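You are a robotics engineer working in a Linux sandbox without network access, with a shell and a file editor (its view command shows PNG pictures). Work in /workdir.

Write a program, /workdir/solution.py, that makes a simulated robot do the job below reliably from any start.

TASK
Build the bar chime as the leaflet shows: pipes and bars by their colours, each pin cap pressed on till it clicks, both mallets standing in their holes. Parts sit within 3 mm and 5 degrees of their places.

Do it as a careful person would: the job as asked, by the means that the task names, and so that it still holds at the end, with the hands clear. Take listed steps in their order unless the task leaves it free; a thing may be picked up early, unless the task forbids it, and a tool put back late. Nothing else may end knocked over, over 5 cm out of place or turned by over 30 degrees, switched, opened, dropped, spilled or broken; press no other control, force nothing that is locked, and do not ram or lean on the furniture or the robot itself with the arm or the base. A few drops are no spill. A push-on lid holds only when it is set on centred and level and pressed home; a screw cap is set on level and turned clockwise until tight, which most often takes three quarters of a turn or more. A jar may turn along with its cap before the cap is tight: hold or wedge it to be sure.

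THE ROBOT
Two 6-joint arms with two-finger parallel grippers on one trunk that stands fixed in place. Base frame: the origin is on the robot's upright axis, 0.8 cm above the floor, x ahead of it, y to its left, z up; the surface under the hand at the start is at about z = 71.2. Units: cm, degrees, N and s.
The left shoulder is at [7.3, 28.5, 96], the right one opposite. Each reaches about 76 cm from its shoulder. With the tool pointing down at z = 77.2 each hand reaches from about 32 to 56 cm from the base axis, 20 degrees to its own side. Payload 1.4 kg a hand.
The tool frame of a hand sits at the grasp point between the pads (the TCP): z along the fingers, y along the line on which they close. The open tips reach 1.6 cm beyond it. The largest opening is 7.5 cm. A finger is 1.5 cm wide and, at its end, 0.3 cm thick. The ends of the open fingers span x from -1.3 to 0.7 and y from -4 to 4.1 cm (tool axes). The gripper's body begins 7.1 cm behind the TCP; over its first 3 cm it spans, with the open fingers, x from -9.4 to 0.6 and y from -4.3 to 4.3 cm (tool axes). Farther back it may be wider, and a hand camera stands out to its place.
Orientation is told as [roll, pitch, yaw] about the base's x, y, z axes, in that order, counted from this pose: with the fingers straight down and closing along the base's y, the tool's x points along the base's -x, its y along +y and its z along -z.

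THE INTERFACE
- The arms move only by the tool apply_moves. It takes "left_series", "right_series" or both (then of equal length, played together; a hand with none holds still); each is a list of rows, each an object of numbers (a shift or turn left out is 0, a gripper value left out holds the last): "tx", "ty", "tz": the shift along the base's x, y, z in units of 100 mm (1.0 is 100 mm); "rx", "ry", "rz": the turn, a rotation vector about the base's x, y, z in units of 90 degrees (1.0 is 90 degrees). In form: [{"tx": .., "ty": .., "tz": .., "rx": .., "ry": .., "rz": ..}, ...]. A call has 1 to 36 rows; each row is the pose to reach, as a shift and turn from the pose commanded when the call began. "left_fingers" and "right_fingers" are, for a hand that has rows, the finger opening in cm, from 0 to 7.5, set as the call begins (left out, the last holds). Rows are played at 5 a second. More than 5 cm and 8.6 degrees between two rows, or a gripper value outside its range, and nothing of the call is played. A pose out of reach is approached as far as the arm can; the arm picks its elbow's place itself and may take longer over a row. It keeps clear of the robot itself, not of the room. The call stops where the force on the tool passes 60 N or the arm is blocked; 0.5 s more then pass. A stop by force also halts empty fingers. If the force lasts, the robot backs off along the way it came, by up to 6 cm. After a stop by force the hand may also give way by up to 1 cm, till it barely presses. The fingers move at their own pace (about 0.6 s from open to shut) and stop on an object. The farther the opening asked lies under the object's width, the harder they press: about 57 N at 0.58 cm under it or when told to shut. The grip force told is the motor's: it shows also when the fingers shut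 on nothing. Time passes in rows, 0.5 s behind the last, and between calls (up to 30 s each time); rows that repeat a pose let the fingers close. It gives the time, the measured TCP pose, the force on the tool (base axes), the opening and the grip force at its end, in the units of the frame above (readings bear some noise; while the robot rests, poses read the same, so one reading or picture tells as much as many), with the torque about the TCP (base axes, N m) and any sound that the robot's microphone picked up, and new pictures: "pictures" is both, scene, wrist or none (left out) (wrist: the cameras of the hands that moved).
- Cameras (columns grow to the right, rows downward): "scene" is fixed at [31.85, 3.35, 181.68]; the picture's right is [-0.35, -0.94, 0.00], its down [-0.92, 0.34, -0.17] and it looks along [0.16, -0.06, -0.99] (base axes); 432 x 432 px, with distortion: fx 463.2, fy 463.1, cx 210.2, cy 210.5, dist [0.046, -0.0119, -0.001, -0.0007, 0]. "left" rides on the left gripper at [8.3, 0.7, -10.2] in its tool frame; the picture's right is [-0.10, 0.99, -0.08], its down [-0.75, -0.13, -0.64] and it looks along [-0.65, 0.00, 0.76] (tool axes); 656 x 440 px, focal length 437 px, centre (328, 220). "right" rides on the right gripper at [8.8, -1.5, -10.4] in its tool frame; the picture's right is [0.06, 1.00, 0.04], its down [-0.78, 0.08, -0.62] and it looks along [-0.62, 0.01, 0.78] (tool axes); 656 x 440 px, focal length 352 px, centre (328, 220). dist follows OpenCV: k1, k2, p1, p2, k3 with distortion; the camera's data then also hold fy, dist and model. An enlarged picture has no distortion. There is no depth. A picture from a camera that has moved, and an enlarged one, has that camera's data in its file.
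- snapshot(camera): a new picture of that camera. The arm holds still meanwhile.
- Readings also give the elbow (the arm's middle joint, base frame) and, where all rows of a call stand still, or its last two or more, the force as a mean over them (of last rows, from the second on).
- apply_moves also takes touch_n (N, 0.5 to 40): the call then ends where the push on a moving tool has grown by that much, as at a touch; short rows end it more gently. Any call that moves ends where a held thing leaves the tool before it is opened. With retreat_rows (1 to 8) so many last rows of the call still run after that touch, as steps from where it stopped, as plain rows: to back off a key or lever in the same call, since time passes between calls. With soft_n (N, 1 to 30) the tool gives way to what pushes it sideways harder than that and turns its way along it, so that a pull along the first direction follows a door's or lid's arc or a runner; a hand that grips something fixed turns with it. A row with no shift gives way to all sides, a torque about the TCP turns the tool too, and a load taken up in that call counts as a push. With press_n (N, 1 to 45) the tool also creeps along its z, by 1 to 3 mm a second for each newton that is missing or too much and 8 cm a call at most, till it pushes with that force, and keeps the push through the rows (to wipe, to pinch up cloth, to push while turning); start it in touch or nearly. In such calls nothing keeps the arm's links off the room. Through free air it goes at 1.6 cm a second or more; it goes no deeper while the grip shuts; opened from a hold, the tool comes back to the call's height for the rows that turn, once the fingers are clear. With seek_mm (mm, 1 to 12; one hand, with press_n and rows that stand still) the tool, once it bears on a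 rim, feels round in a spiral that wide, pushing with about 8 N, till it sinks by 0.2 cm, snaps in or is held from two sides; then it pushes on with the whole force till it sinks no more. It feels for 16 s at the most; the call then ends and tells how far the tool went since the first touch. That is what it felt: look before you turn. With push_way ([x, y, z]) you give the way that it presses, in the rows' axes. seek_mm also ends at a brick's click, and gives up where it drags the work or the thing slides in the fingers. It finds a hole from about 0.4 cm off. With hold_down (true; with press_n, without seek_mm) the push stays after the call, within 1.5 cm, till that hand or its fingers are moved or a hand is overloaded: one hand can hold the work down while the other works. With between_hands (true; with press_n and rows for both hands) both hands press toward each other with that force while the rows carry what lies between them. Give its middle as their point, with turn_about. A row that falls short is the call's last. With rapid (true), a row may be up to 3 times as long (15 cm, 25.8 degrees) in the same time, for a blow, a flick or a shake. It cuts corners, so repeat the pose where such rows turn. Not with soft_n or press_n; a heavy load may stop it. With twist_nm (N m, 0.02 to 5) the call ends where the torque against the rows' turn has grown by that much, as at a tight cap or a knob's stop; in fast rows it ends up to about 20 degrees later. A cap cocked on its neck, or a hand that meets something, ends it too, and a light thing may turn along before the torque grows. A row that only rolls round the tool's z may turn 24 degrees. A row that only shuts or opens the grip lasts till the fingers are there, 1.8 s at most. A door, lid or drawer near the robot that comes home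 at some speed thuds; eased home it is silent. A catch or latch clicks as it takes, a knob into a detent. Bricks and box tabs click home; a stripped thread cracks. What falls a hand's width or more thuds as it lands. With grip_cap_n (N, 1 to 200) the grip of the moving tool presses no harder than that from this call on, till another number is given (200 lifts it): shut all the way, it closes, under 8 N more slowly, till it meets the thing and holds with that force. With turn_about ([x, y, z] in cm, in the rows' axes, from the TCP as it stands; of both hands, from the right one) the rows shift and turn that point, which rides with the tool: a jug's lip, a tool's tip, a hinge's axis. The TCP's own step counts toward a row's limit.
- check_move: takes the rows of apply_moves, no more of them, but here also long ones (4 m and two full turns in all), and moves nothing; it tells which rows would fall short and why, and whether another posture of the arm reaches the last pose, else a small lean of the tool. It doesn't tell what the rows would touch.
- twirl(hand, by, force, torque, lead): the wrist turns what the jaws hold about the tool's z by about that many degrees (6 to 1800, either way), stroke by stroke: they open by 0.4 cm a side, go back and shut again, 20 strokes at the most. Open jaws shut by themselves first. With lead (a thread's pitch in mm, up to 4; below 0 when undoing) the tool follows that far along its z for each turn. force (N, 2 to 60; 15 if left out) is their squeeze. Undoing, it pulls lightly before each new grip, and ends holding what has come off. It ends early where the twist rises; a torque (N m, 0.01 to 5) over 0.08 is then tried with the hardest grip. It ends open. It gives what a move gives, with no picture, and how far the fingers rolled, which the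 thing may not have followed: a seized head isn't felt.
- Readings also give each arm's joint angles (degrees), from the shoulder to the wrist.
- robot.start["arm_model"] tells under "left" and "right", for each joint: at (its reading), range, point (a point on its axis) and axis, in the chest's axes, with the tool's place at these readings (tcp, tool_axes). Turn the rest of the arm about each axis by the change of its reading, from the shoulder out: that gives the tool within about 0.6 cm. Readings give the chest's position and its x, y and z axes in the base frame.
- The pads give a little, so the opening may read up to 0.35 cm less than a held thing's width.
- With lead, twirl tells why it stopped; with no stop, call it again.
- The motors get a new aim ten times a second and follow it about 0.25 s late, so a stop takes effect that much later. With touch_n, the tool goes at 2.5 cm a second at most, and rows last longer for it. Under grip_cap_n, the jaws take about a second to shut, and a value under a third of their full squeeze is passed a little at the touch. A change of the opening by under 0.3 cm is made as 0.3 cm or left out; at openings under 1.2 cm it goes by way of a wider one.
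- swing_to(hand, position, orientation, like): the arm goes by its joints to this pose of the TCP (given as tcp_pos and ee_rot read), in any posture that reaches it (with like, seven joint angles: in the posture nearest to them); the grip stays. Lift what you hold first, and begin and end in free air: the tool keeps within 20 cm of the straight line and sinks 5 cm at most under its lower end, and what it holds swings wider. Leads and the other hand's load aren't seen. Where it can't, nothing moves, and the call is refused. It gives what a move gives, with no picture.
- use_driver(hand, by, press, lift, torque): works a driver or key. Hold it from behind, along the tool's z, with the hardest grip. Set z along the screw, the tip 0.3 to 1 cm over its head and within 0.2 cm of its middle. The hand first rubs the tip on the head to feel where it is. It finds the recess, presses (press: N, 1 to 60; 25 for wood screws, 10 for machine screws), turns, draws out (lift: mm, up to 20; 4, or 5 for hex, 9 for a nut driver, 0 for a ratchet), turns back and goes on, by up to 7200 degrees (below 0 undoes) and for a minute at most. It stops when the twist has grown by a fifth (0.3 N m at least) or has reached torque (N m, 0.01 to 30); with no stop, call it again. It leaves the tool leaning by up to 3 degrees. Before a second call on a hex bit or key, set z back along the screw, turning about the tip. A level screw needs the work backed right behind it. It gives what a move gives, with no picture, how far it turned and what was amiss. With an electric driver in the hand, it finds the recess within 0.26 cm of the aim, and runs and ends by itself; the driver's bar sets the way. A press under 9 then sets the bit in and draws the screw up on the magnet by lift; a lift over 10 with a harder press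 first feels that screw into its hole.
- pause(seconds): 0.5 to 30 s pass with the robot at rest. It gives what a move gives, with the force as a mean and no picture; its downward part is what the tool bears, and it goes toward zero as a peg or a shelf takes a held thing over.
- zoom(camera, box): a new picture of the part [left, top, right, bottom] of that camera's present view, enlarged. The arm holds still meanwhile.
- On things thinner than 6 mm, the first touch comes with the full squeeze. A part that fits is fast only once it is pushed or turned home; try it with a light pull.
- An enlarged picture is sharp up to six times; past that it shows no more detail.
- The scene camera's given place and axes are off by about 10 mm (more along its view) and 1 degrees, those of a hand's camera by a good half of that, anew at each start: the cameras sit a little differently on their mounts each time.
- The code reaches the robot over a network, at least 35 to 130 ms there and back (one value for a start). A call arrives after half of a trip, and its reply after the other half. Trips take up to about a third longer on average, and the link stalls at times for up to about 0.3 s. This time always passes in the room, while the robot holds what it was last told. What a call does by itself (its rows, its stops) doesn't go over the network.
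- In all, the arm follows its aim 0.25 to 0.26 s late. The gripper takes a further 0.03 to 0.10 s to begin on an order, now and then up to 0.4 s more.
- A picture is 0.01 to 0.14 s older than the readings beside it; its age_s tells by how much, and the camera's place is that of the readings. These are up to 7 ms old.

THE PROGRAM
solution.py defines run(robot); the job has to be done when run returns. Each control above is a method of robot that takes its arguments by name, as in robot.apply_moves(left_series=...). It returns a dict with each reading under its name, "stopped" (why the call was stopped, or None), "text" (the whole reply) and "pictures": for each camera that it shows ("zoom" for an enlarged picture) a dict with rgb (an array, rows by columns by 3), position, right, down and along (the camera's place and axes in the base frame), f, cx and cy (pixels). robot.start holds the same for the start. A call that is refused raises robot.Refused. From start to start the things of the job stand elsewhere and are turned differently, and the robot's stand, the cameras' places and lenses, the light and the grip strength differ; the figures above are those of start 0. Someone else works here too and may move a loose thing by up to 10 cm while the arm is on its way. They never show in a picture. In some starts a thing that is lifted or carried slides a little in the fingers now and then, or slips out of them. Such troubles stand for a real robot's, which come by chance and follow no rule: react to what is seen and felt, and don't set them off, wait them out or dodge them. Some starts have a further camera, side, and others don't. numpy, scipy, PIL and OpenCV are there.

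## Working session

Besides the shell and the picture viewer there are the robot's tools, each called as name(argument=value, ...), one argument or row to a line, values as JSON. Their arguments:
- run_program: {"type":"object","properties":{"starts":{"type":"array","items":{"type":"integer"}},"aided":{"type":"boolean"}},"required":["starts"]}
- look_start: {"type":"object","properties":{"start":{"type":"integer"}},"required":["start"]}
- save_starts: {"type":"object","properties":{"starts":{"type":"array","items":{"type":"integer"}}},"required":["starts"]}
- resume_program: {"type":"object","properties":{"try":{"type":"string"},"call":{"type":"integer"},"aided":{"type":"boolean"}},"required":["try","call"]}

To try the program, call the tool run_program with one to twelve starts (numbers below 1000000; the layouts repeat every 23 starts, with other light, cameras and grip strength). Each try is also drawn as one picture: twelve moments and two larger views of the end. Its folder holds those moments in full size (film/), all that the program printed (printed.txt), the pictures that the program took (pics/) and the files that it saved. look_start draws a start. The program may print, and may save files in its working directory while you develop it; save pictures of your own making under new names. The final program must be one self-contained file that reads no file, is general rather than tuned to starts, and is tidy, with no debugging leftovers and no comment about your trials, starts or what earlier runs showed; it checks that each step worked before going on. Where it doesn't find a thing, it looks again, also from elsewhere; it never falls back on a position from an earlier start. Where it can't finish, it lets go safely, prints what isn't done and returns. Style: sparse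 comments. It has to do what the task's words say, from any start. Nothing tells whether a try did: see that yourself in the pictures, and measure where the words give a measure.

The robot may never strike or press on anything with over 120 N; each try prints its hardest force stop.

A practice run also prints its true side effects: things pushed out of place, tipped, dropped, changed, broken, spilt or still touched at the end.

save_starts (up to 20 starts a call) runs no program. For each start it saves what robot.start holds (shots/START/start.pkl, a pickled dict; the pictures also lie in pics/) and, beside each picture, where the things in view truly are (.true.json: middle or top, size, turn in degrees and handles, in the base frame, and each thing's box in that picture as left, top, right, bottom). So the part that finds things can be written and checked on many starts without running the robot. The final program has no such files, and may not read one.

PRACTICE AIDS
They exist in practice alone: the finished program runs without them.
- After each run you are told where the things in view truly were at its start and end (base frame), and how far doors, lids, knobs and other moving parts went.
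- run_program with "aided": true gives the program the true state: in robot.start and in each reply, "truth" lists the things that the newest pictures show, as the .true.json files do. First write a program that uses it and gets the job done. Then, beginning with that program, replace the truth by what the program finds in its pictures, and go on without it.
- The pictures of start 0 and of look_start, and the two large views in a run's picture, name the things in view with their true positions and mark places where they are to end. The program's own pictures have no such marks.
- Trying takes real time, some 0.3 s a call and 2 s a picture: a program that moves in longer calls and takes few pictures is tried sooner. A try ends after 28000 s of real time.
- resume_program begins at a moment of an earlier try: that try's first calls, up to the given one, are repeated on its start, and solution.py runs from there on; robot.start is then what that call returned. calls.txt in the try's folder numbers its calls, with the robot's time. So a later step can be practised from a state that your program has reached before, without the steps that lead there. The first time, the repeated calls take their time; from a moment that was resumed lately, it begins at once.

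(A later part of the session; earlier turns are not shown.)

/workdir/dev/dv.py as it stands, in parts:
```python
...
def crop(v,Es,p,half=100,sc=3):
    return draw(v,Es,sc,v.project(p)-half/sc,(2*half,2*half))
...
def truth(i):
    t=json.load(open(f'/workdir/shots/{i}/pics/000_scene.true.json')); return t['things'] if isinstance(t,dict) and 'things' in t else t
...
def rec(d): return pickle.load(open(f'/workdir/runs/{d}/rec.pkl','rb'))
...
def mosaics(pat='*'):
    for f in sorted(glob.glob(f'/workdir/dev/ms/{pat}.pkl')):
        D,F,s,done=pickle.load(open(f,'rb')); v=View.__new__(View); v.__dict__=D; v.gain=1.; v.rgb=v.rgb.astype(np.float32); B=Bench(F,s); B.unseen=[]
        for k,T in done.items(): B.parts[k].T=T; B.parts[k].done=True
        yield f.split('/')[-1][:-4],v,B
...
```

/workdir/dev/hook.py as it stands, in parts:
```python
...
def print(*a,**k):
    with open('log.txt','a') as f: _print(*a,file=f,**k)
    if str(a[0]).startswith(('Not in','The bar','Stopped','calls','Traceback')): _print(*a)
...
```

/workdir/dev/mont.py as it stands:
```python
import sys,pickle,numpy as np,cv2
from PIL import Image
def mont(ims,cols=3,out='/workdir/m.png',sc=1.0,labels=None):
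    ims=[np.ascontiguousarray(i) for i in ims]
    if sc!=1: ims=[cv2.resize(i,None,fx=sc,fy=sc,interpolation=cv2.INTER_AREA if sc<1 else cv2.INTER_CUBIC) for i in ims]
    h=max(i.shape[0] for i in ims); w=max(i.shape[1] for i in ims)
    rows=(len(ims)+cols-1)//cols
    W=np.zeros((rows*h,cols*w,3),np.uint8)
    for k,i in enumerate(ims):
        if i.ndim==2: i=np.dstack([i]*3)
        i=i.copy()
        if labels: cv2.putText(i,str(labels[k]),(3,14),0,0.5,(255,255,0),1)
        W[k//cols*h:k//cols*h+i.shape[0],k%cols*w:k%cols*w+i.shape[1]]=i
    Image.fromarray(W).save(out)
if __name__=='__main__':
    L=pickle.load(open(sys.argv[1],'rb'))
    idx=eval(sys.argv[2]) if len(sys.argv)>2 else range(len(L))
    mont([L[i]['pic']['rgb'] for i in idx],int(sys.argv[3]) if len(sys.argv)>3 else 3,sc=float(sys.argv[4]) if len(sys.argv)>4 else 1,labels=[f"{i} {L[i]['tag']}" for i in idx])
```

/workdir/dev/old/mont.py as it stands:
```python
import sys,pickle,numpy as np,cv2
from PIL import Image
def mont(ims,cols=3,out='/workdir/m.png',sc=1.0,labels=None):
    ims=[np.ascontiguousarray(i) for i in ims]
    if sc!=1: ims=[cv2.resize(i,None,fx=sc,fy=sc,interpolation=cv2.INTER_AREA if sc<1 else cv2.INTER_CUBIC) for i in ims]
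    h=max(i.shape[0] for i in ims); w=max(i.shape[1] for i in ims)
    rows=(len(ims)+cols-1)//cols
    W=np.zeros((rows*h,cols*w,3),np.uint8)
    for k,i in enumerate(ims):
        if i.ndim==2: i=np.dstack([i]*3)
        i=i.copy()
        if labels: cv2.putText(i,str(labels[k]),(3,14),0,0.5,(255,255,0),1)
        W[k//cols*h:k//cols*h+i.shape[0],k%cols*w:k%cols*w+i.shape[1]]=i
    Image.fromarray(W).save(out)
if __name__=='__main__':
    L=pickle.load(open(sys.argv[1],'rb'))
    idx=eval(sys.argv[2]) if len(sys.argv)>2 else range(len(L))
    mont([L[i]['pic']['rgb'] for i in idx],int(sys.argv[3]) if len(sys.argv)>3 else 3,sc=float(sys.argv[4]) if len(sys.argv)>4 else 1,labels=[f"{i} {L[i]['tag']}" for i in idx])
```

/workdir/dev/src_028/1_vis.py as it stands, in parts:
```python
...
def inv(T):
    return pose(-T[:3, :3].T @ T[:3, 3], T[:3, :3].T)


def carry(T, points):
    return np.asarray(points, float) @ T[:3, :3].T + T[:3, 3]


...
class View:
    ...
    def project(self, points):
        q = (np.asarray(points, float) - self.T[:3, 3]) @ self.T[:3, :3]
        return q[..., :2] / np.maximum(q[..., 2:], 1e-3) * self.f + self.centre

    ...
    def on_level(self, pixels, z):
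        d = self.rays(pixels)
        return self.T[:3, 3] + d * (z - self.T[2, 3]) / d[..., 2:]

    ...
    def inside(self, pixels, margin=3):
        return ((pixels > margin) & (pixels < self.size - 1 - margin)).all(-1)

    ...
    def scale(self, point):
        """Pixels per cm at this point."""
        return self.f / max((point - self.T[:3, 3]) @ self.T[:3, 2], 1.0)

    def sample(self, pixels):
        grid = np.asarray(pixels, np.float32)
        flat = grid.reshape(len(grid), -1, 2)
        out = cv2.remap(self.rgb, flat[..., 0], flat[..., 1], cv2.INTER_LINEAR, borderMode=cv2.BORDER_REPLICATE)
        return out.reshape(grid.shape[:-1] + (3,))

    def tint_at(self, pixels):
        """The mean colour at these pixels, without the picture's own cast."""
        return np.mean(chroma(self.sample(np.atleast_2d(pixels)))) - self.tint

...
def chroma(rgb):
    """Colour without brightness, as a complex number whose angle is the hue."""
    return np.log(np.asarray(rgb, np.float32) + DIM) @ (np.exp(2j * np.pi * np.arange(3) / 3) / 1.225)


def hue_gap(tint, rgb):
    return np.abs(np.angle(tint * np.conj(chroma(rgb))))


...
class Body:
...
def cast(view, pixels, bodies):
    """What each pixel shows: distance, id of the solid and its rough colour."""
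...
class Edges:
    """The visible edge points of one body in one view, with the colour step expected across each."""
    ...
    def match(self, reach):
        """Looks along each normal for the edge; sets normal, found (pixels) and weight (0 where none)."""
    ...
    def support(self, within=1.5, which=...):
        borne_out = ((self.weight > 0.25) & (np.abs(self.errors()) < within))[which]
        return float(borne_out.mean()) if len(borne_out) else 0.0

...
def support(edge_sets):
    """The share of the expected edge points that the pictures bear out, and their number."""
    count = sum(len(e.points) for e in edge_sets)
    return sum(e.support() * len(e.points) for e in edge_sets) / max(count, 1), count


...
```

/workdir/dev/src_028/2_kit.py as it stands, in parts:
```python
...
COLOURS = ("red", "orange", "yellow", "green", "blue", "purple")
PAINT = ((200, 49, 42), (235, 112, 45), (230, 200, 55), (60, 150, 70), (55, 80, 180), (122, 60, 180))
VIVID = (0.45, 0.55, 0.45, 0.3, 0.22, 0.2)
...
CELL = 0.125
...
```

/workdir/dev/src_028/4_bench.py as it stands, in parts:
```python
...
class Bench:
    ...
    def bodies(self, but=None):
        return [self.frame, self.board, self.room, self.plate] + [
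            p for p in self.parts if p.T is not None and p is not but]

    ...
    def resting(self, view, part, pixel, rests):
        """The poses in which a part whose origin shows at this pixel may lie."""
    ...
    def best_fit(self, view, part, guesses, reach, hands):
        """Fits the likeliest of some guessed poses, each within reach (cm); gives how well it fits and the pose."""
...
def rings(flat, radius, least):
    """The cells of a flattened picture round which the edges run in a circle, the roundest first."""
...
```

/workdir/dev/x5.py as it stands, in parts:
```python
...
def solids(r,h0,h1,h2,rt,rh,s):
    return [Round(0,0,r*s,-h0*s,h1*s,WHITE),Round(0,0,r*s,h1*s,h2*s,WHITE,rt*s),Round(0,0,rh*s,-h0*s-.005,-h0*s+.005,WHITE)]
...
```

```bash
cd /workdir && cat dev/hook.py dev/full.py dev/dv.py dev/ed.py dev/s.py dev/u1.py dev/x10.py dev/x12.py
```

```text
# ---- dev hooks
import pickle as _pk, time as _time, traceback as _tb
np.set_printoptions(precision=2,suppress=True,linewidth=200)
_print=print; LIMIT=1150
def print(*a,**k):
    with open('log.txt','a') as f: _print(*a,file=f,**k)
    if str(a[0]).startswith(('Not in','The bar','Stopped','calls','Traceback')): _print(*a)
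_refine=refine; _ES=[]
def refine(u,*a):
    r=_refine(u,*a); _ES.append((u[0].T,r[0],[x.T for x in u],u)); del _ES[:-4]; return r
class Rec:
    """Records replies (without pixels) for offline replay."""
    def __init__(s,robot): s.first=0; s.r=robot; s.start=robot.start; s.Refused=robot.Refused; s.log=[]; s.keep('start',{},robot.start); s.t0=_time.time()
    def keep(s,name,kw,r):
        s.log.append((name,{k:v for k,v in kw.items() if 'series' not in k},{**r,'pictures':{c:{k:v for k,v in p.items() if k!='rgb'} for c,p in r.get('pictures',{}).items()}}))
    def __getattr__(s,name):
        def f(**kw):
            if len(s.log)>LIMIT: raise RuntimeError('dev call limit')
            r=getattr(s.r,name)(**kw); s.keep(name,kw,r)
            if 'leant' in r.get('text','') or r.get('stopped') or r.get('heard') not in (None,'snap'): print('EVENT',now(),extra(r))
            return r
        return f
    def save(s): _pk.dump(s.log,open('rec.pkl','wb'))
_run=run
def run(robot):
    global REC
    REC=Rec(robot)
    if 'arm_model' in robot.start: _pk.dump(dict(robot.start),open('start.pkl','wb'))
    try: main(REC)
    except Exception: print(_tb.format_exc())
    REC.save(); print('calls',len(REC.log),'real',round(_time.time()-REC.t0),'cpu',round(_time.process_time()),'MB',__import__('resource').getrusage(0).ru_maxrss//1000)

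def state(J):
    return dict(call=len(REC.log)-1+getattr(REC,'first',0),F=J.bench.T,s=J.bench.s,scene=J.scene,tints=getattr(J,'tints',None),
        parts=[(p.T,p.done,p.seat) for p in J.bench.parts],
        arms=[(a.zero,a.mount,a.aim,a.hold,a.load and J.bench.parts.index(a.load)) for a in J.arms])
def keep(J,name,**more):
    S=state(J); S.update(more); _pk.dump(S,open(f'st_{name}.pkl','wb')); print('kept',name,'call',S['call'])
def restore(robot,d,name):
    S=_pk.load(open(f'{d}/st_{name}.pkl','rb')); now=robot.start; robot.first=S['call']
    robot.start=_pk.load(open(sorted(__import__('glob').glob(f"/workdir/runs/*_start{d.split('start')[-1]}/start.pkl")or[f"/workdir/shots/{d.split('start')[-1]}/start.pkl"])[0],'rb'))
    J=Job(robot); J.set_bench(S['F'],S['s']); J.scene=S['scene']; J.bench.unseen=[]
    if S.get('tints'): J.tints=S['tints']
    for p,v in zip(J.bench.parts,S['parts']): p.T,p.done,p.seat=v
    if 'left_tcp_pos' not in now: now=robot.pause(seconds=0.5)
    for a,v in zip(J.arms,S['arms']):
        a.zero,a.mount,a.aim,a.hold,k=v; a.load=None if k is None else J.bench.parts[k]; a.note(now)
    return J,S
def extra(r): return [l for l in r['text'].split('\n') if not l.startswith(('left_','right_','chest','time_s')) and 'joints allow' not in l]
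def overlay(name,Es):
    views=list(dict.fromkeys(E.view for E in Es)); ims=[]
    for v in views:
        im=np.clip(v.rgb,0,255).astype(np.uint8).copy()
        for E in Es:
            if E.view is v:
                ok=(E.weight>.25)&(np.abs(E.errors())<1.5)
                for p,o in zip(E.pixels(),ok): cv2.circle(im,tuple(int(x) for x in np.round(p*16)),9,(0,255,255) if o else (255,0,255),-1,cv2.LINE_AA,4)
        ims.append(cv2.resize(im,(int(im.shape[1]*440/im.shape[0]),440)))
    cv2.imwrite(name+'.jpg',np.hstack(ims)[...,::-1])

def now(): return len(REC.log)-1+REC.first
def wrap(cls,name):
    def deco(f):
        old=getattr(cls,name); setattr(cls,name,lambda *a,**k:f(old,*a,**k))
    return deco
@wrap(Job,'sight')
def _(old,J,arm,part,point,spread):
    h=arm.hold; r=old(J,arm,part,point,spread); k=[i for i,e in enumerate(_ES) if e[0] is part.T][0]; _,J.Es,Ts,U=_ES[k]; [x.put(T) for x,T in zip(U,Ts)]; alt='ALT' if k and _ES[k-1][3][0].things[0] is part else ''; overlay(f'o{now():03d}',J.Es); f=(0,0,-part.length)
    print('   sight',now(),alt,[round(E.support(),2) for E in J.Es],'foot',carry(part.T,f)-point,'lean',np.degrees(part.T[:2,2]).round(1),'dhold',offset(arm.hold,h).round(1) if arm.load else '','lag',carry(arm.T@arm.hold,f)-carry(arm.true(arm.aim)@arm.hold,f))
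    return r
@wrap(Job,'pick')
def _(old,J,move,part):
    k=int(np.abs(part.grips-move.grip).sum((1,2)).argmin()); T0=part.T
    print(now(),part.name,move.arm.side,list(itertools.product(part.tilts,part.shifts,part.bites))[k],'relay' if move.target is not None else '',move.arm.reply['time_s'])
    _pk.dump(state(J),open(f'st_{now()}.pkl','wb')); r=old(J,move,part)
    if move.arm.load: print('   moved',(part.T-T0)[:3,3],'width',round(move.arm.width-part.width,2),'hold',offset(move.arm.hold,inv(move.grip)))
    return r
@wrap(Arm,'dip')
def _(old,a,*k):
    r=old(a,*k); print('   dip',k[1:3],*r); return r
@wrap(Job,'survey')
def _(old,J):
    old(J); B=J.bench
    print('SURVEY',now(),'; '.join(p.name[:3]+p.name.split()[-1][0]+(' ?' if p.T is None else ' %.0f,%.0f,%.1f'%tuple(carry(inv(B.T),p.T[:3,3]))+('' if p.T[2,2]>.995 else '^%.0f'%np.degrees(np.arccos(p.T[2,2])))) for p in B.parts if not p.done))
    keep(J,str(now()))
@wrap(Job,'locate')
def _(old,J,arm,part):
    _pk.dump(dict(state(J),arm=J.arms.index(arm),part=J.bench.parts.index(part),reads=[(a.read,a.width) for a in J.arms],k=len(REC.log)),open(f'lo_{now()}.pkl','wb'))
    return old(J,arm,part)
@wrap(Job,'sight')
def _(old,J,arm,part,point,spread):
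    _pk.dump(dict(state(J),arm=J.arms.index(arm),part=J.bench.parts.index(part),reads=[(a.read,a.width) for a in J.arms],k=len(REC.log),args=(point,spread),watching=J.watching),open(f'si_{now()}.pkl','wb'))
    return old(J,arm,part,point,spread)
@wrap(Arm,'press')
def _(old,a,T,p,F):
    k=len(REC.log)
    try: return old(a,T,p,F)
    finally: print('   press',a.side[0],round(np.degrees(np.arccos(-T[2,2]))),[(f,l[2].get('heard') or '',l[2]['stopped'] or '') for f,l in zip(F*3,REC.log[k:])],a.clicked)
@wrap(Job,'advance')
def _(old,J):
    REC.save(); return old(J)
def main(robot):
    _run(robot)
from lib import *
import lib,pickle,time,json,sys
from mont import mont
np.set_printoptions(precision=2,suppress=True,linewidth=190)
def draw(v,Es,sc=1,corner=(0,0),size=None):
    corner=np.array(corner,float); size=tuple(int(x) for x in (v.size*sc if size is None else size))
    im=np.clip(cv2.warpAffine(v.rgb,np.c_[np.eye(2)*sc,-corner*sc],size,flags=cv2.INTER_CUBIC),0,255).astype(np.uint8)
    for E in Es:
        if E.view is not v: continue
        if not hasattr(E,'weight'): E.match(2)
        ok=(E.weight>.25)&(np.abs(E.errors())<1.5)
        for p,o in zip(E.pixels(),ok):
            cv2.circle(im,tuple(int(x) for x in np.round((p-corner)*sc*16)),10,(0,255,255) if o else (255,0,255),-1,cv2.LINE_AA,4)
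    return im
def crop(v,Es,p,half=100,sc=3):
    return draw(v,Es,sc,v.project(p)-half/sc,(2*half,2*half))
from PIL import Image
import glob
import functools
@functools.cache
def files(d):
    L=pickle.load(open(d+'/rec.pkl','rb')); P=[(k,c) for k,l in enumerate(L) for c in sorted(l[2]['pictures'])]
    return dict(zip(P,sorted(glob.glob(d+'/pics/*.png'),key=lambda f:(int(f.split('/')[-1].split('_')[0]),f))))
class Replay:
    class Refused(Exception): pass
    def __init__(s,d):
        s.d=d; s.log=pickle.load(open(d+'/rec.pkl','rb')); s.k=0; s.start=s.get()
    def get(s):
        r=dict(s.log[s.k][2]); r['pictures']={c:{**p,'rgb':np.array(Image.open(files(s.d)[s.k,c]).convert('RGB'))} for c,p in r['pictures'].items()}; s.k+=1; return r
    def __getattr__(s,name):
        def f(**kw):
            if name=='apply_moves':
                if s.k<len(s.log) and s.log[s.k][0]==name: return s.get()
                return next(l[2] for l in s.log[s.k-1::-1] if 'left_tcp_pos' in l[2])
            while s.log[s.k][0]=='apply_moves': print('skip',s.k); s.k+=1
            return s.get()
        return f
class Fake:
    """Ideal arms, no pictures."""
    def __init__(s,i): s.start=pickle.load(open(f'/workdir/shots/{i}/start.pkl','rb')); s.rows=0
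def fake_play(a,reads,fingers=None,**o):
    for A,B in zip([a.aim]+reads,reads):
        d=offset(B,A); assert np.linalg.norm(d[:3])<5 and np.linalg.norm(d[3:])<8.6,d
    a.robot.rows+=len(reads); a.aim=a.read=reads[-1]; a.width=fingers or a.width
def truth(i):
    t=json.load(open(f'/workdir/shots/{i}/pics/000_scene.true.json')); return t['things'] if isinstance(t,dict) and 'things' in t else t
def true_job(i):
    O=pickle.load(open('/workdir/dev/cal7.pkl','rb'))[i]
    J=Job(Fake(i))
    for a in J.arms: a.fold()
    J.set_bench(O['F'],O['s']); B=J.bench; B.unseen=[]; ms=list(B.mallets); cs=list(B.caps)
    for t in truth(i):
        n=t['name']; m=np.array(t['centre'],float)
        if 'pipe' in n: p=B.pipes[COLOURS.index(n.split()[0])]; p.T=pose((*m[:2],B.mat_z+p.length))
        elif 'bar' in n: p=B.bars[COLOURS.index(n.split()[0])]; p.T=pose((*m[:2],B.mat_z+RAIL*B.s+p.length),turn((0,0,t['yaw']+90)))
        elif 'mallet' in n: p=ms.pop(); p.T=pose((*m[:2],B.mat_z+p.length))
        elif 'cap' in n: p=cs.pop(); p.T=pose((*m[:2],B.mat_z+p.length-MAT*B.s*(B.off_mat(m)>0)))
    for p,xy in zip(cs,((-27,-28),(-28,-36),(-26.5,-33),(-26.5,-40))): p.T=pose(carry(B.T,(*xy,-9.12*B.s+p.length)))
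    for p,s in zip(sorted(B.caps,key=lambda p:-p.T[1,3])+sorted(B.mallets,key=lambda p:-p.T[1,3]),B.pins+B.holes): p.seat=s
    return J
import re,functools,os
@functools.cache
def rec(d): return pickle.load(open(f'/workdir/runs/{d}/rec.pkl','rb'))
def pic(d,k):
    (c,p),=rec(d)[k][2]['pictures'].items(); return View({**p,'rgb':np.array(Image.open(files('/workdir/runs/'+d)[k,c]).convert('RGB'))})
def surveys(d): return [int(x) for x in re.findall(r'^SURVEY (\d+)',open(f'/workdir/runs/{d}/log.txt').read(),re.M)]
def numbered(d,kind): return sorted(int(f.split('_')[-1][:-4]) for f in glob.glob(f'/workdir/runs/{d}/{kind}_*.pkl'))
def load(d,name):
    """Job in a saved state, replaying pictures from there."""
    S=pickle.load(open(f'/workdir/runs/{d}/{name}.pkl','rb')); R=Replay('/workdir/runs/'+d); R.k=S.get('k',S['call']+1)
    J=Job(R); J.set_bench(S['F'],S['s']); J.scene=S['scene']; J.bench.unseen=[]
    for p,v in zip(J.bench.parts,S['parts']): p.T,p.done,p.seat=v
    last=next(l[2] for l in R.log[R.k-1::-1] if 'left_tcp_pos' in l[2])
    for i,(a,v) in enumerate(zip(J.arms,S['arms'])):
        a.zero,a.mount,a.aim,a.hold,k=v; a.load=None if k is None else J.bench.parts[k]; a.note(last)
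        if 'reads' in S: a.read,a.width=S['reads'][i]
    return J,S
def mosaic(d,n):
    J,S=load(d,f'st_{n}'); k=n
    while not(rec(d)[k][0]=='snapshot' and rec(d)[k][1]['camera']=='scene'): k-=1
    e=k+1
    while e<=n and rec(d)[e][0]=='zoom' and rec(d)[e][1]['camera']=='scene': e+=1
    v=pic(d,k); v.sharpen([pic(d,j) for j in range(k+1,e)]); v.T=J.scene
    return J,v
def flat(v,B,Es=(),cell=.09,xr=(-37,11),yr=(-52,46),z=None):
    xs,ys=np.meshgrid(np.arange(xr[1],xr[0],-cell),np.arange(yr[1],yr[0],-cell),indexing='ij'); z=B.mat_z+1 if z is None else z
    im=np.clip(v.sample(v.project(carry(B.T,np.stack([xs,ys,0*xs+z-B.deck_z],-1)))),0,255).astype(np.uint8)
    for E in Es:
        if not len(E.points): continue
        P=carry(inv(B.T),v.on_level(E.pixels(),z))
        for p in P: cv2.circle(im,(int((yr[1]-p[1])/cell*16),int((xr[1]-p[0])/cell*16)),6,(255,0,255),-1,cv2.LINE_AA,4)
    return im
def mosaics(pat='*'):
    for f in sorted(glob.glob(f'/workdir/dev/ms/{pat}.pkl')):
        D,F,s,done=pickle.load(open(f,'rb')); v=View.__new__(View); v.__dict__=D; v.gain=1.; v.rgb=v.rgb.astype(np.float32); B=Bench(F,s); B.unseen=[]
        for k,T in done.items(): B.parts[k].T=T; B.parts[k].done=True
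        yield f.split('/')[-1][:-4],v,B
def los(sel=lambda tag,k:True):
    for tag,D,S,H in pickle.load(open('/workdir/dev/los.pkl','rb')):
        if not sel(tag,S['part']): continue
        v=View.__new__(View); v.__dict__=D; v.gain=1.; v.rgb=v.rgb.astype(np.float32); B=Bench(S['F'],S['s']); B.unseen=[]
        for p,x in zip(B.parts,S['parts']): p.T,p.done,p.seat=x
        yield tag,v,B,B.parts[S['part']],[Body(hand_solids(w),T) for T,w in H]
def sub(f,a,b,n=1):
    f='/workdir/'+f; s=open(f).read(); assert s.count(a)>=1,(f,a); open(f,'w').write(s.replace(a,b,n))
def between(f,a,b,new):
    f='/workdir/'+f; s=open(f).read(); i=s.index(a); j=s.index(b,i+1) if b else len(s); open(f,'w').write(s[:i]+new+s[j:])
import sys,re,glob
for d in sorted(glob.glob(f'/workdir/runs/{sys.argv[1]}*'),key=lambda d:int(d.split('start')[-1])):
    out=[]; 
    for l in open(d+'/log.txt'):
        m=re.match(r'(\d+) (.*) (left|right) \((-?\d+), (\S+), (\S+)\) (relay)?',l)
        if m: w=m[2].split(); out.append(f"{m[1]}:{(w[0][0] if w[0] not in('pin','mallet') else '')+w[-1][0].upper()}{m[3][0]}{m[4]}"+('>' if m[7] else ''))
        elif l.startswith('   dip (1.2'): out[-1]+='.'
        elif l.startswith('   press'): f=re.findall(r"\((\d+), '(\w*)'",l); out[-1]+='!'+next((a for a,b in f if b),'T' if 'True' in l else 'no')
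        elif ' ALT ' in l: out[-1]+='~'
        elif l.startswith('Looking'): out.append('['+l[15:].strip().replace('the ','')+']')
        elif l.startswith(('EVENT','Stopped','Traceback')): out.append('{'+l.strip()[:150]+'}')
        elif l.startswith(('The bar','Not in')): out.append('OK' if l[0]=='T' else 'FAIL')
    seen={}; res=[]
    for o in out:
        k=re.sub(r'^\d+:','',o); seen[k]=seen.get(k,0)+1
        if seen[k]<=3 or '.' in k and k[0]!='[': res.append(o)
    print(d.split('/')[-1],*res)
from dv import *
ims=[];lab=[]
for name,v,B in mosaics(sys.argv[1] if len(sys.argv)>1 else '*'):
    t0=time.time(); B.search(v,[]); tr=truth(int(name[4:6])%23); out=[]
    for p in B.parts:
        if p.done: continue
        if p.T is None: out.append('MISSING '+p.name); continue
        c=carry(p.T,(p.low+p.high)/2); E=Edges(v,p,B.bodies(),3); E.match(2)
        d=min([np.linalg.norm(c-t['centre']) for t in tr if set(p.name.split())<=set(t['name'].split())]+[99])
        if isinstance(p,Cap): ims.append(crop(v,[],p.T[:3,3],24,1.2))
        elif d>1.6 or E.support()<.65 or p.T[2,2]<.995: out.append(f"{p.name} {E.support()*100:.0f}"+(f'!{d:.1f}' if d>1.6 else '')+(f'^{np.degrees(np.arccos(p.T[2,2])):.0f}' if p.T[2,2]<.999 else ''))
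    print(name,f'{time.time()-t0:.0f}s',*out,sep=' | ')
mont(ims,30,out='/workdir/m%s.png'%(sys.argv[2] if len(sys.argv)>2 else ''))
from dv import *
ims=[];lab=[]
for a in sys.argv[1:]:
    d,n=a.split(':'); d=d.replace('_','_start'); J,v=mosaic(d,int(n)); B=J.bench
    ims.append(flat(v,B,[Edges(v,p,B.bodies(),3) for p in B.parts if p.T is not None and not p.done],cell=.1,xr=(-35,11),yr=(-52,24))); lab.append(a)
mont(ims,2,labels=lab)
from dv import *
for name,v,B in mosaics('028_27_057'):
    o=Bench.hue_error; bf=Bench.best_fit
    def he(s,view,part,T,hands):
        r=o(s,view,part,T,hands)
        if isinstance(part,Pipe):
            solid=part.solids[1]; box=view.project(carry(T,solid.corners)); pixels=np.stack(np.meshgrid(*np.linspace(box.min(0),box.max(0),25).T),-1).reshape(-1,2)
            ow=cast(view,pixels,[Body(part.solids,T)]+s.bodies())[1]; t=view.tint_at(pixels[ow==id(solid)])
            if hue_gap(t,PAINT[part.colour])<.8: print(part.name,carry(inv(B.T),T[:3,3]),'share',round(LAST[0],2),'tint',round(abs(t),2),round(hue_gap(t,PAINT[part.colour]),2),'need',round(.7*VIVID[part.colour],2))
        return r
    def f(*a):
        global LAST; LAST=bf(*a); return LAST
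    Bench.hue_error=he; Bench.best_fit=f; B.search(v,[]); print(v.tint)
    for x in (-1,1):
      for i in range(6):
        P=v.project(carry(B.T,np.array([(x*PIN_X[i],(2.5-i)*PITCH+y,PAD_TOP) for y in(-.8,.8)])*B.s)); t=v.tint_at(P); print(i,round(abs(t),2),round(np.angle(t*np.conj(chroma(PAINT[i]))),2),end=' | ')
    print()
```

```bash
cd /workdir/dev && cat ../src/*.py > lib.py && python s.py 028 && python x10.py 028_27:57 028_28:409 && python x12.py
```

```text
028_start23 62:rPr52............. [red pipe doesn't go in.] 196:rPl18. 218:oPl39.. 248:yPr45. 271:gPr39. 293:bPr39.. 323:pPr32. 360:rBl10. 382:oBl25. 404:yBl25. 426:gBl39. 448:bBr32. 471:pBr32. 508:Cl18.!no.!38 539:Cl32.!no.!38 570:Cr32.!24 592:Cr32.!no!no.!38 627:Cr25.!no.!38 659:Cr25.!no.!38 705:Ml70.. [mallet doesn't sit in its place.] 760:Ml30. [mallet doesn't sit in its place.] 805:Ml50......... [mallet doesn't sit in its place.] 930:Ml90. 960:Mr50. 1004:Mr60. 1048:Ml70. OK
028_start25 61:rPr0> 73:rPl32. 96:oPl45. 118:yPr45. 141:gPr39.. 171:bPr32. 193:pPr32.. 237:rBl25. 259:oBl25. 281:yBl32. 303:gBl32. 325:bBr32. 348:pBr25. 384:Cl18..!no.!38 423:Cl18.!no!no.!38 458:Cl32.!no.!38 490:Cr32.!no.!38 523:Cr25.!no!24 548:Cr-12.!no.!38 593:Ml60. 623:Mr50. OK
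028_start27 57:rPl52. 99:oPl32. 122:yPr45. 145:gPl39. 168:bPr39. 191:pPr125> [purple pipe is not where it was.] 205:pPr125> [purple pipe is not where it was.] 218:pPl125> [purple pipe is not where it was.] 231:pPr140> 244:pPl140> 257:pPr125> 270:pPl125> 283:pPr140> 296:pPl140> 318:pPr32. 352:rBl10. 374:oBl18. 396:yBl18. 418:gBl32. 440:bBl32. 463:pBr32. 497:Cl0.!24 518:Cl32.!24 540:Cr32.!no!24 565:Cr32..!24 594:Cr25.!24 615:Cr25.!24 647:Ml60. [mallet doesn't sit in its place.] 687:Ml30. 717:Mr50. OK
028_start28 58:rPl45. 80:oPr52. 103:yPr45. 125:gPr39 [green pipe is not where it was.] 139:gPr45 [green pipe is not where it was.] 161:gPr60 [green pipe is not where it was.] 175:gPl-25> 187:gPl32. 209:bPl32. 231:pPr32. 265:rBl10. 287:oBl25. 309:yBl25. 331:gBl39. 353:bBr32. 376:pBr32. 409:Cl18.!no.!38 440:Cl25.!no.!38 471:Cr32.!no.!38 504:Cr32.!no.!38 537:Cr25.!no!no.!38 [no grip reaches pin cap.] [no grip reaches pin cap.] [no grip reaches pin cap.] 675:Cr25.!no!no.!38 721:Ml70. 751:Mr50......~ OK
028_start30 63:rPl39. 86:oPl25. 109:yPl25. 131:gPl25. 154:bPl18. 177:pPl18. 214:rBl10. 236:oBl10. 258:yBl10. 280:gBl10. 302:bBl10. 324:pBl10. 362:Cl0.!no.!38 393:Cl0.!no.!38 425:Cl0.!no.!38 457:Cl10.!no.!38 489:Cl0.!no.!38 521:Cr45....~.!no.!38 602:Ml40. 632:Ml50.. [mallet doesn't sit in its place.] 688:Ml40. [mallet doesn't sit in its place.] 733:Ml60.. OK
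028_start32 60:rPl45. 82:oPl45. 104:yPr52. 127:gPl39. 150:bPl25. 172:pPl25. 206:rBl10. 228:oBl10. 262:yBl10. 284:gBl18. 306:bBr39. 329:pBl25. 364:Cl0.!24 385:Cl0.!24 407:Cl25.!no.!38 439:Cl0.!24 461:Cl25.!24 483:Cr32.!9!T 519:Ml50. 549:Mr50. [mallet doesn't sit in its place.] 590:Ml50. OK
red pipe [-15.01 -21.23  -1.  ] share 0.46 tint 0.34 0.4 need 0.32
red pipe [-16.36 -28.77  -1.  ] share 0.56 tint 0.34 0.0 need 0.32
orange pipe [-14.94 -21.21  -1.85] share 0.84 tint 0.33 0.08 need 0.39
orange pipe [ -7.43 -26.5   -1.85] share 0.67 tint 0.37 0.41 need 0.39
orange pipe [-16.31 -28.82  -1.85] share 0.57 tint 0.33 0.48 need 0.39
yellow pipe [-14.88 -21.2   -2.6 ] share 0.94 tint 0.32 0.48 need 0.32
yellow pipe [ -7.32 -26.52  -2.6 ] share 0.79 tint 0.36 0.02 need 0.32
blue pipe [ -8.58 -38.19  -4.11] share 0.7 tint 0.37 0.01 need 0.15
purple pipe [  3.03 -10.61   3.34] share 0.61 tint 0.31 0.18 need 0.14
(0.046352269698161364-0.014901033099225401j)
0 0.72 -0.09 | 1 0.74 0.01 | 2 0.84 -0.0 | 3 0.47 0.04 | 4 0.66 -0.07 | 5 0.49 -0.05 | 0 0.74 -0.1 | 1 0.74 0.0 | 2 0.84 0.0 | 3 0.47 0.03 | 4 0.66 -0.07 | 5 0.49 -0.06 | 
```

View /workdir/m.png

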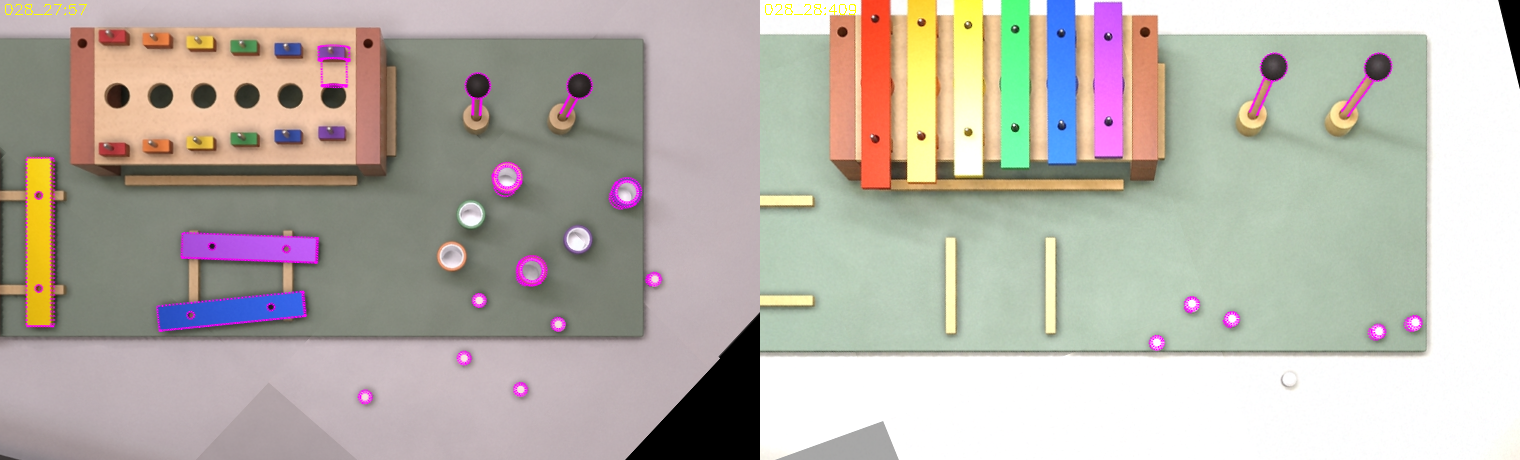

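```bash
cd /workdir/dev && cat > x13.py <<'E'
from dv import *
ims=[];lab=[]
for name,v,B in mosaics(sys.argv[1]):
    xs, ys = np.meshgrid(np.arange(-36, 21, CELL), np.arange(-56, 56, CELL), indexing="ij")
    pixels = v.project(carry(B.T, np.stack([xs, ys, np.full_like(xs, B.mat_z + 1 - B.deck_z)], -1)))
    fl, some = v.sample(pixels), pixels[::12, ::12].reshape(-1, 2)
    table = some[v.inside(some) & (cast(v, some, B.bodies())[1] == id(B.room.solids[0]))]
    v.tint = chroma(np.median(v.sample(table), axis=0))
    for spot in pixels[rings(fl,1.25,.78)]:
        out=[]
        for p in B.pipes:
            sh,T=B.best_fit(v,p,B.resting(v,p,spot,p.rests[:1]),p.reach,[])
            if T is None: out.append('   -   '); continue
            solid=p.solids[1]; box=v.project(carry(T,solid.corners)); px=np.stack(np.meshgrid(*np.linspace(box.min(0),box.max(0),25).T),-1).reshape(-1,2)
            ow=cast(v,px,[Body(p.solids,T)]+B.bodies())[1]; t=v.tint_at(px[ow==id(solid)])
            out.append(f'{sh:.2f}/{abs(t):.2f}/{hue_gap(t,PAINT[p.colour]):.1f}')
        P=v.on_level(spot,B.mat_z+1)
        print(carry(inv(B.T),P)[:2],*out); ims.append(crop(v,[],P,120,4)); lab.append(str(carry(inv(B.T),P)[:2].round()))
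mont(ims,6,labels=lab)
E
python x13.py 028_27_057
```

```text
[1.5 8. ] 0.11/0.23/0.6 0.24/0.24/0.1 0.15/0.24/0.3 0.17/0.24/1.6 0.17/0.24/3.1 0.18/0.24/2.1
[ 1.5  -0.63] 0.11/0.22/0.6 0.13/0.23/0.1 0.14/0.23/0.3 0.25/0.22/1.5 0.17/0.23/3.1 0.17/0.23/2.1
[1.5  3.62] 0.11/0.22/0.6 0.14/0.23/0.1 0.20/0.23/0.3 0.16/0.23/1.6 0.19/0.22/3.1 0.18/0.23/2.1
[ 1.5 -5. ] 0.10/0.22/0.6 0.14/0.23/0.1 0.14/0.23/0.3 0.18/0.22/1.6 0.24/0.22/3.1 0.20/0.22/2.1
[ 1.5  -9.25] 0.12/0.24/0.6 0.13/0.24/0.1 0.14/0.24/0.3 0.19/0.22/1.5 0.20/0.22/3.1 0.24/0.23/2.1
[-12.88 -33.75] 0.34/0.22/1.7 0.35/0.22/2.2 0.30/0.20/2.6 0.38/0.22/2.4 0.38/0.22/0.8 0.41/0.22/0.2
[ 1.5  12.37] 0.19/0.24/0.6 0.18/0.25/0.1 0.16/0.24/0.3 0.18/0.25/1.6 0.18/0.25/3.0 0.23/0.26/2.1
[  2.5  -23.75] 0.27/0.06/1.7 0.23/0.05/1.1 0.26/0.05/0.7 0.31/0.09/1.0 0.26/0.05/2.4 0.20/0.05/2.9
[-10.38 -23.  ] 0.37/0.20/2.2 0.36/0.20/1.8 0.36/0.20/1.4 0.37/0.19/0.1 0.37/0.19/1.6 0.36/0.18/2.5
[  2.5  -33.88] 0.27/0.09/1.2 0.26/0.06/1.1 0.28/0.05/0.7 0.28/0.09/1.0 0.24/0.05/2.4 0.25/0.05/2.9
[ -8.12 -38.63] 0.38/0.37/2.5 0.38/0.37/3.0 0.34/0.18/2.8 0.50/0.37/1.6 0.70/0.37/0.0 0.64/0.36/1.0
[-14.63 -21.13] 0.46/0.34/0.4 0.84/0.33/0.1 0.94/0.32/0.5 0.37/0.12/1.5 0.43/0.13/3.1 0.43/0.28/1.9
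[ -6.75 -26.75] 0.40/0.38/0.9 0.67/0.37/0.4 0.79/0.36/0.0 0.36/0.36/1.3 0.40/0.16/2.7 0.35/0.27/2.4
[-16.   -29.13] 0.56/0.34/0.0 0.57/0.33/0.5 0.59/0.32/0.9 0.47/0.31/2.2 0.48/0.30/2.5 0.64/0.28/1.5
```

View /workdir/m.png

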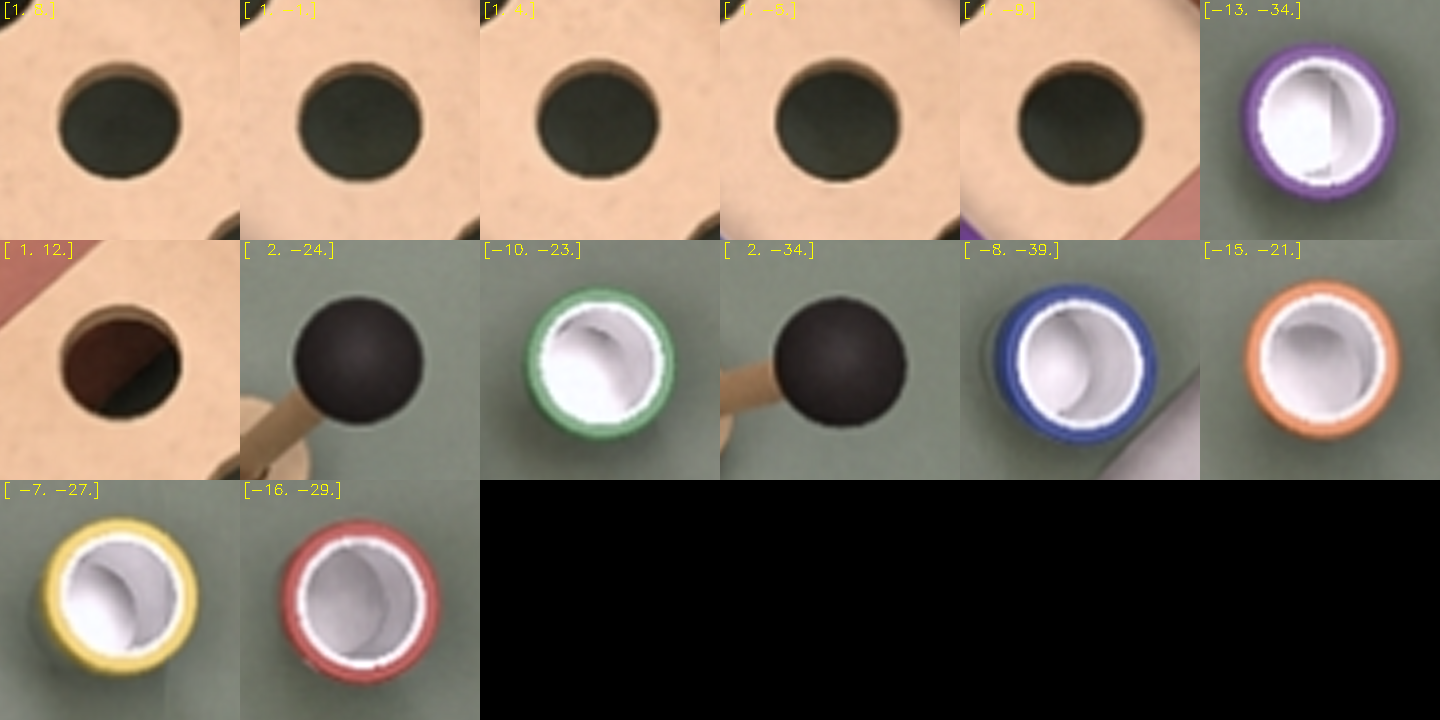

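```bash
cd /workdir/dev && cat > x14.py <<'E'
from dv import *
ims=[];lab=[]
for name,v,B in mosaics('028_27_057'):
    for i,xy in ((3,(-10.38,-23)),(5,(-12.88,-33.75)),(0,(-16,-29.13)),(1,(-14.63,-21.13)),(2,(-6.75,-26.75)),(4,(-8.12,-38.63))):
        p=B.pipes[i]; spot=v.project(carry(B.T,(*xy,B.mat_z+1-B.deck_z)))
        sh,p.T=B.best_fit(v,p,B.resting(v,p,spot,p.rests[:1]),p.reach,[])
        E=Edges(v,p,B.bodies(),3); E.match(2)
        print(i,sh,v.scale(p.T[:3,3]),[(int((E.owner==id(s)).sum()),round(E.support(1.5,E.owner==id(s)),2)) for s in p.solids])
        ims.append(crop(v,[E],p.T[:3,3],240,9))
mont(ims,3)
E
python x14.py
```

```text
3 0.36885245901639346 13.429230261505902 [(0, 0.0), (64, 0.09), (31, 1.0), (27, 0.3), (0, 0.0), (0, 0.0)]
5 0.4083333333333333 13.55380600636305 [(0, 0.0), (63, 0.05), (30, 1.0), (27, 0.59), (0, 0.0), (0, 0.0)]
0 0.5714285714285714 14.02848807434504 [(6, 0.0), (67, 0.24), (32, 1.0), (28, 1.0), (0, 0.0), (0, 0.0)]
1 0.84 13.693534032982022 [(0, 0.0), (65, 0.75), (32, 1.0), (28, 0.79), (0, 0.0), (0, 0.0)]
2 0.7941176470588235 13.561608180102779 [(11, 0.55), (67, 0.9), (31, 0.65), (27, 0.7), (0, 0.0), (0, 0.0)]
4 0.7054263565891473 13.668635189497026 [(10, 0.8), (63, 0.49), (30, 1.0), (26, 0.58), (0, 0.0), (0, 0.0)]
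```

View /workdir/m.png

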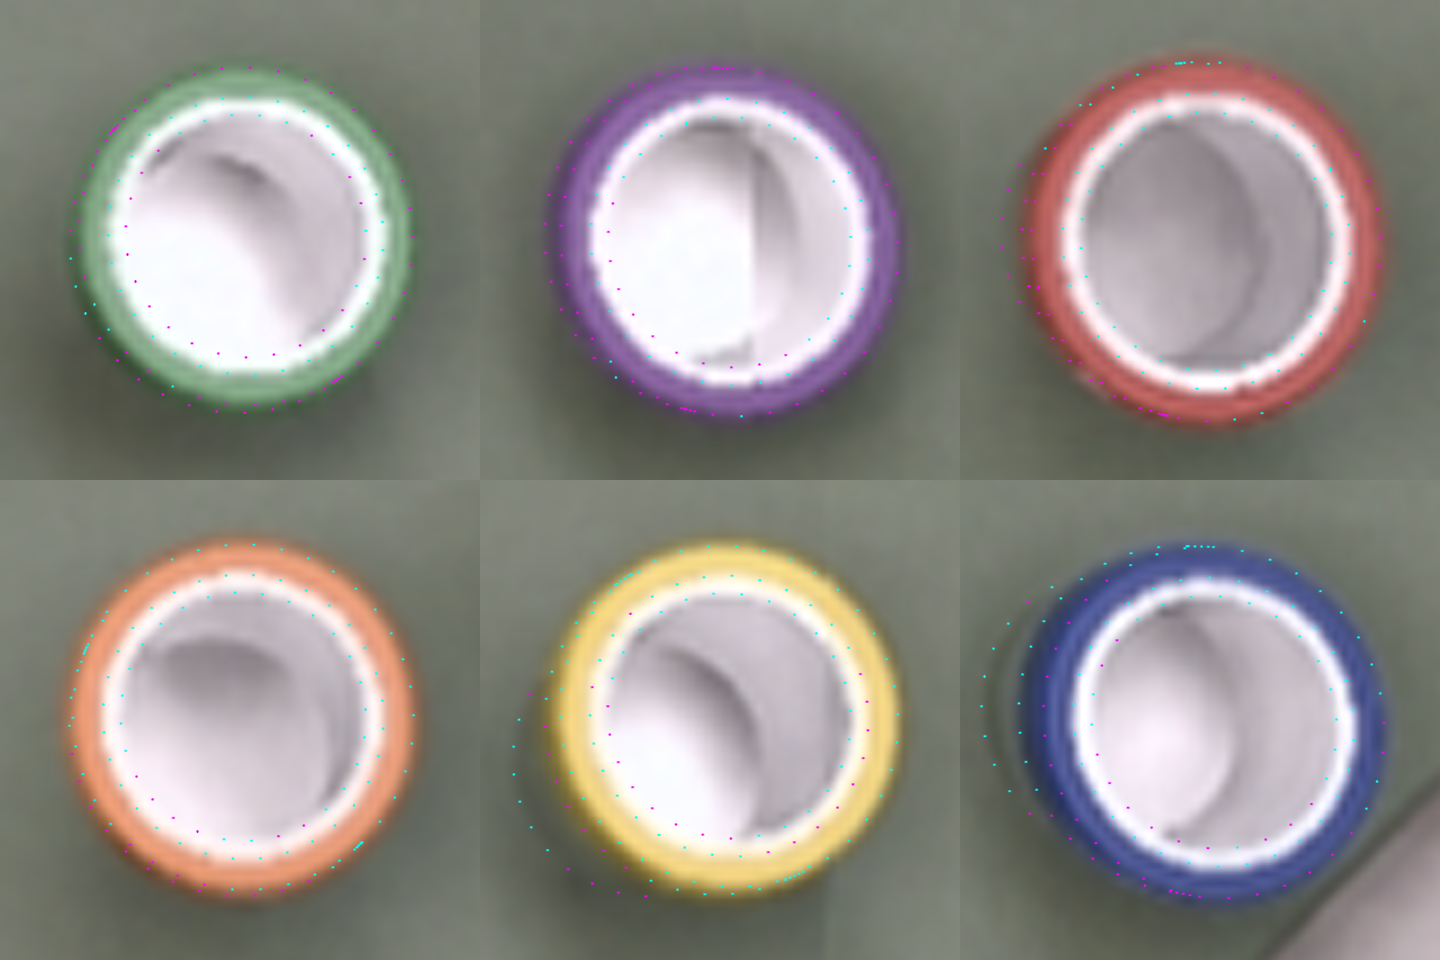

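```bash
cd /workdir/dev && cat > x15.py <<'E'
from dv import *
R=[]
for name,v,B in mosaics('*'):
    if all(p.done for p in B.pipes): continue
    tr=truth(int(name[4:6])%23)
    xs, ys = np.meshgrid(np.arange(-36, 21, CELL), np.arange(-56, 56, CELL), indexing="ij")
    pixels = v.project(carry(B.T, np.stack([xs, ys, np.full_like(xs, B.mat_z + 1 - B.deck_z)], -1)))
    fl, some = v.sample(pixels), pixels[::12, ::12].reshape(-1, 2)
    table = some[v.inside(some) & (cast(v, some, B.bodies())[1] == id(B.room.solids[0]))]
    v.tint = chroma(np.median(v.sample(table), axis=0))
    for spot in pixels[rings(fl,1.25,.7)]:
        for p in B.pipes:
            if p.done: continue
            sh,T=B.best_fit(v,p,B.resting(v,p,spot,p.rests[:1]),p.reach,[])
            if T is None: continue
            solid=p.solids[1]; box=v.project(carry(T,solid.corners)); px=np.stack(np.meshgrid(*np.linspace(box.min(0),box.max(0),25).T),-1).reshape(-1,2)
            ow=cast(v,px,[Body(p.solids,T)]+B.bodies())[1]
            if not (ow==id(solid)).any(): continue
            t=v.tint_at(px[ow==id(solid)]); g=hue_gap(t,PAINT[p.colour])
            if g>.5: continue
            p.T=T; E=Edges(v,p,B.bodies(),3); E.match(2); p.T=None
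            d=min([np.linalg.norm(T[:2,3]-x['centre'][:2]) for x in tr if 'pipe' in x['name']]); d2=min([np.linalg.norm(T[:2,3]-x['centre'][:2]) for x in tr if x['name']==p.name or set(p.name.split())<=set(x['name'].split())])
            R.append((name,p.colour,d<2.6,d2<2.6,sh,E.support(1.5,E.owner==id(p.solids[2])),abs(t)/VIVID[p.colour],g,*carry(inv(B.T),T[:3,3])))
pickle.dump(R,open('x15.pkl','wb'))
f=lambda r:print(r[0],COLOURS[r[1]],*[f'{x:.2f}' for x in r[4:]])
T=[r for r in R if r[3]]; F=[r for r in R if not r[2]]
print(len(T),len(F))
for k,n in ((4,'share'),(5,'rim'),(6,'vivid')):
    print('true lowest',n); [f(r) for r in sorted(T,key=lambda r:r[k])[:6]]
    print('false highest',n); [f(r) for r in sorted(F,key=lambda r:-r[k])[:6]]
print('hue'); [f(r) for r in sorted(T,key=lambda r:-r[7])[:6]]
E
time python x15.py
```

```text
Traceback (most recent call last):
  File "/workdir/dev/x15.py", line 23, in <module>
    R.append((name,p.colour,d<2.6,d2<2.6,sh,E.support(1.5,E.owner==id(p.solids[2])),abs(t)/VIVID[p.colour],g,*carry(inv(B.T),T[:3,3])))
                                            ~~~~~~~~~^^^^^^^^^^^^^^^^^^^^^^^^^^^^^^
  File "/workdir/dev/lib.py", line 391, in support
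    borne_out = ((self.weight > 0.25) & (np.abs(self.errors()) < within))[which]
                                                ~~~~~~~~~~~^^
  File "/workdir/dev/lib.py", line 388, in errors
    return np.sum((self.pixels() - self.found) * self.normal, axis=1)
                   ~~~~~~~~~~~^^
  File "/workdir/dev/lib.py", line 357, in pixels
    return self.view.project(carry(self.body.T, self.points))
                             ~~~~~^^^^^^^^^^^^^^^^^^^^^^^^^^
  File "/workdir/dev/lib.py", line 48, in carry
    return np.asarray(points, float) @ T[:3, :3].T + T[:3, 3]
                                       ~^^^^^^^^
TypeError: 'NoneType' object is not subscriptable

real	0m0.828s
user	0m0.875s
sys	0m0.143s
```

```bash
cd /workdir && awk '/^537 /,/^721 /' runs/028_start28/log.txt | grep -v '^   \(dip\|sight\)' | cut -c1-220; cd dev; python - <<'E'
from dv import *
d='028_start28'; L=rec(d)
print([(k,l[1]['camera']) for k,l in enumerate(L) if 570<k<680 and l[0]=='snapshot'])
E
```

```text
537 pin cap right (25, 0, 1.15)  1058.3
   moved [-0.29 -0.32  0.15] width -0.1 hold [-0.01  0.   -0.01  0.   -0.04  0.  ]
   press r 26 [(9, '', '')] False
   press r 26 [(24, '', '')] False
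   press r 24 [(38, 'snap', '')] True
SURVEY 583 pinc ?; malm -1,-25,8.7; malm -1,-34,8.7
kept 583 call 583
Looking again: no grip reaches the pin cap.
SURVEY 599 pinc ?; malm -1,-25,8.7; malm -1,-34,8.7
kept 599 call 599
Looking again: no grip reaches the pin cap.
SURVEY 615 pinc ?; malm -1,-25,8.7; malm -1,-34,8.7
kept 615 call 615
Looking again: no grip reaches the pin cap.
SURVEY 631 pinc ?; malm -1,-25,8.7; malm -1,-34,8.7
kept 631 call 631
Looking again: no grip reaches the pin cap.
SURVEY 647 pinc ?; malm -1,-25,8.7; malm -1,-34,8.7
kept 647 call 647
Looking again: no grip reaches the pin cap.
SURVEY 663 pinc ?; malm -1,-25,8.7; malm -1,-34,8.7
kept 663 call 663
675 pin cap right (25, 0, 1.15)  1319.3
   moved [ 0.05 -0.06  0.11] width -0.1 hold [-0.05  0.   -0.09  0.    0.16 -0.  ]
   press r 27 [(9, '', '')] False
   press r 27 [(24, '', '')] False
   press r 24 [(38, 'snap', '')] True
SURVEY 721 malm -1,-25,8.7; malm -1,-34,8.7
kept 721 call 721
721 mallet left (70, 0, 0.5)  1406.8
[(575, 'scene'), (586, 'left'), (589, 'left'), (591, 'scene'), (602, 'left'), (605, 'left'), (607, 'scene'), (618, 'left'), (621, 'left'), (623, 'scene'), (634, 'left'), (637, 'left'), (639, 'scene'), (650, 'left'), (653, 'left'), (655, 'scene'), (666, 'left'), (669, 'left'), (672, 'right'), (675, 'right')]
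```

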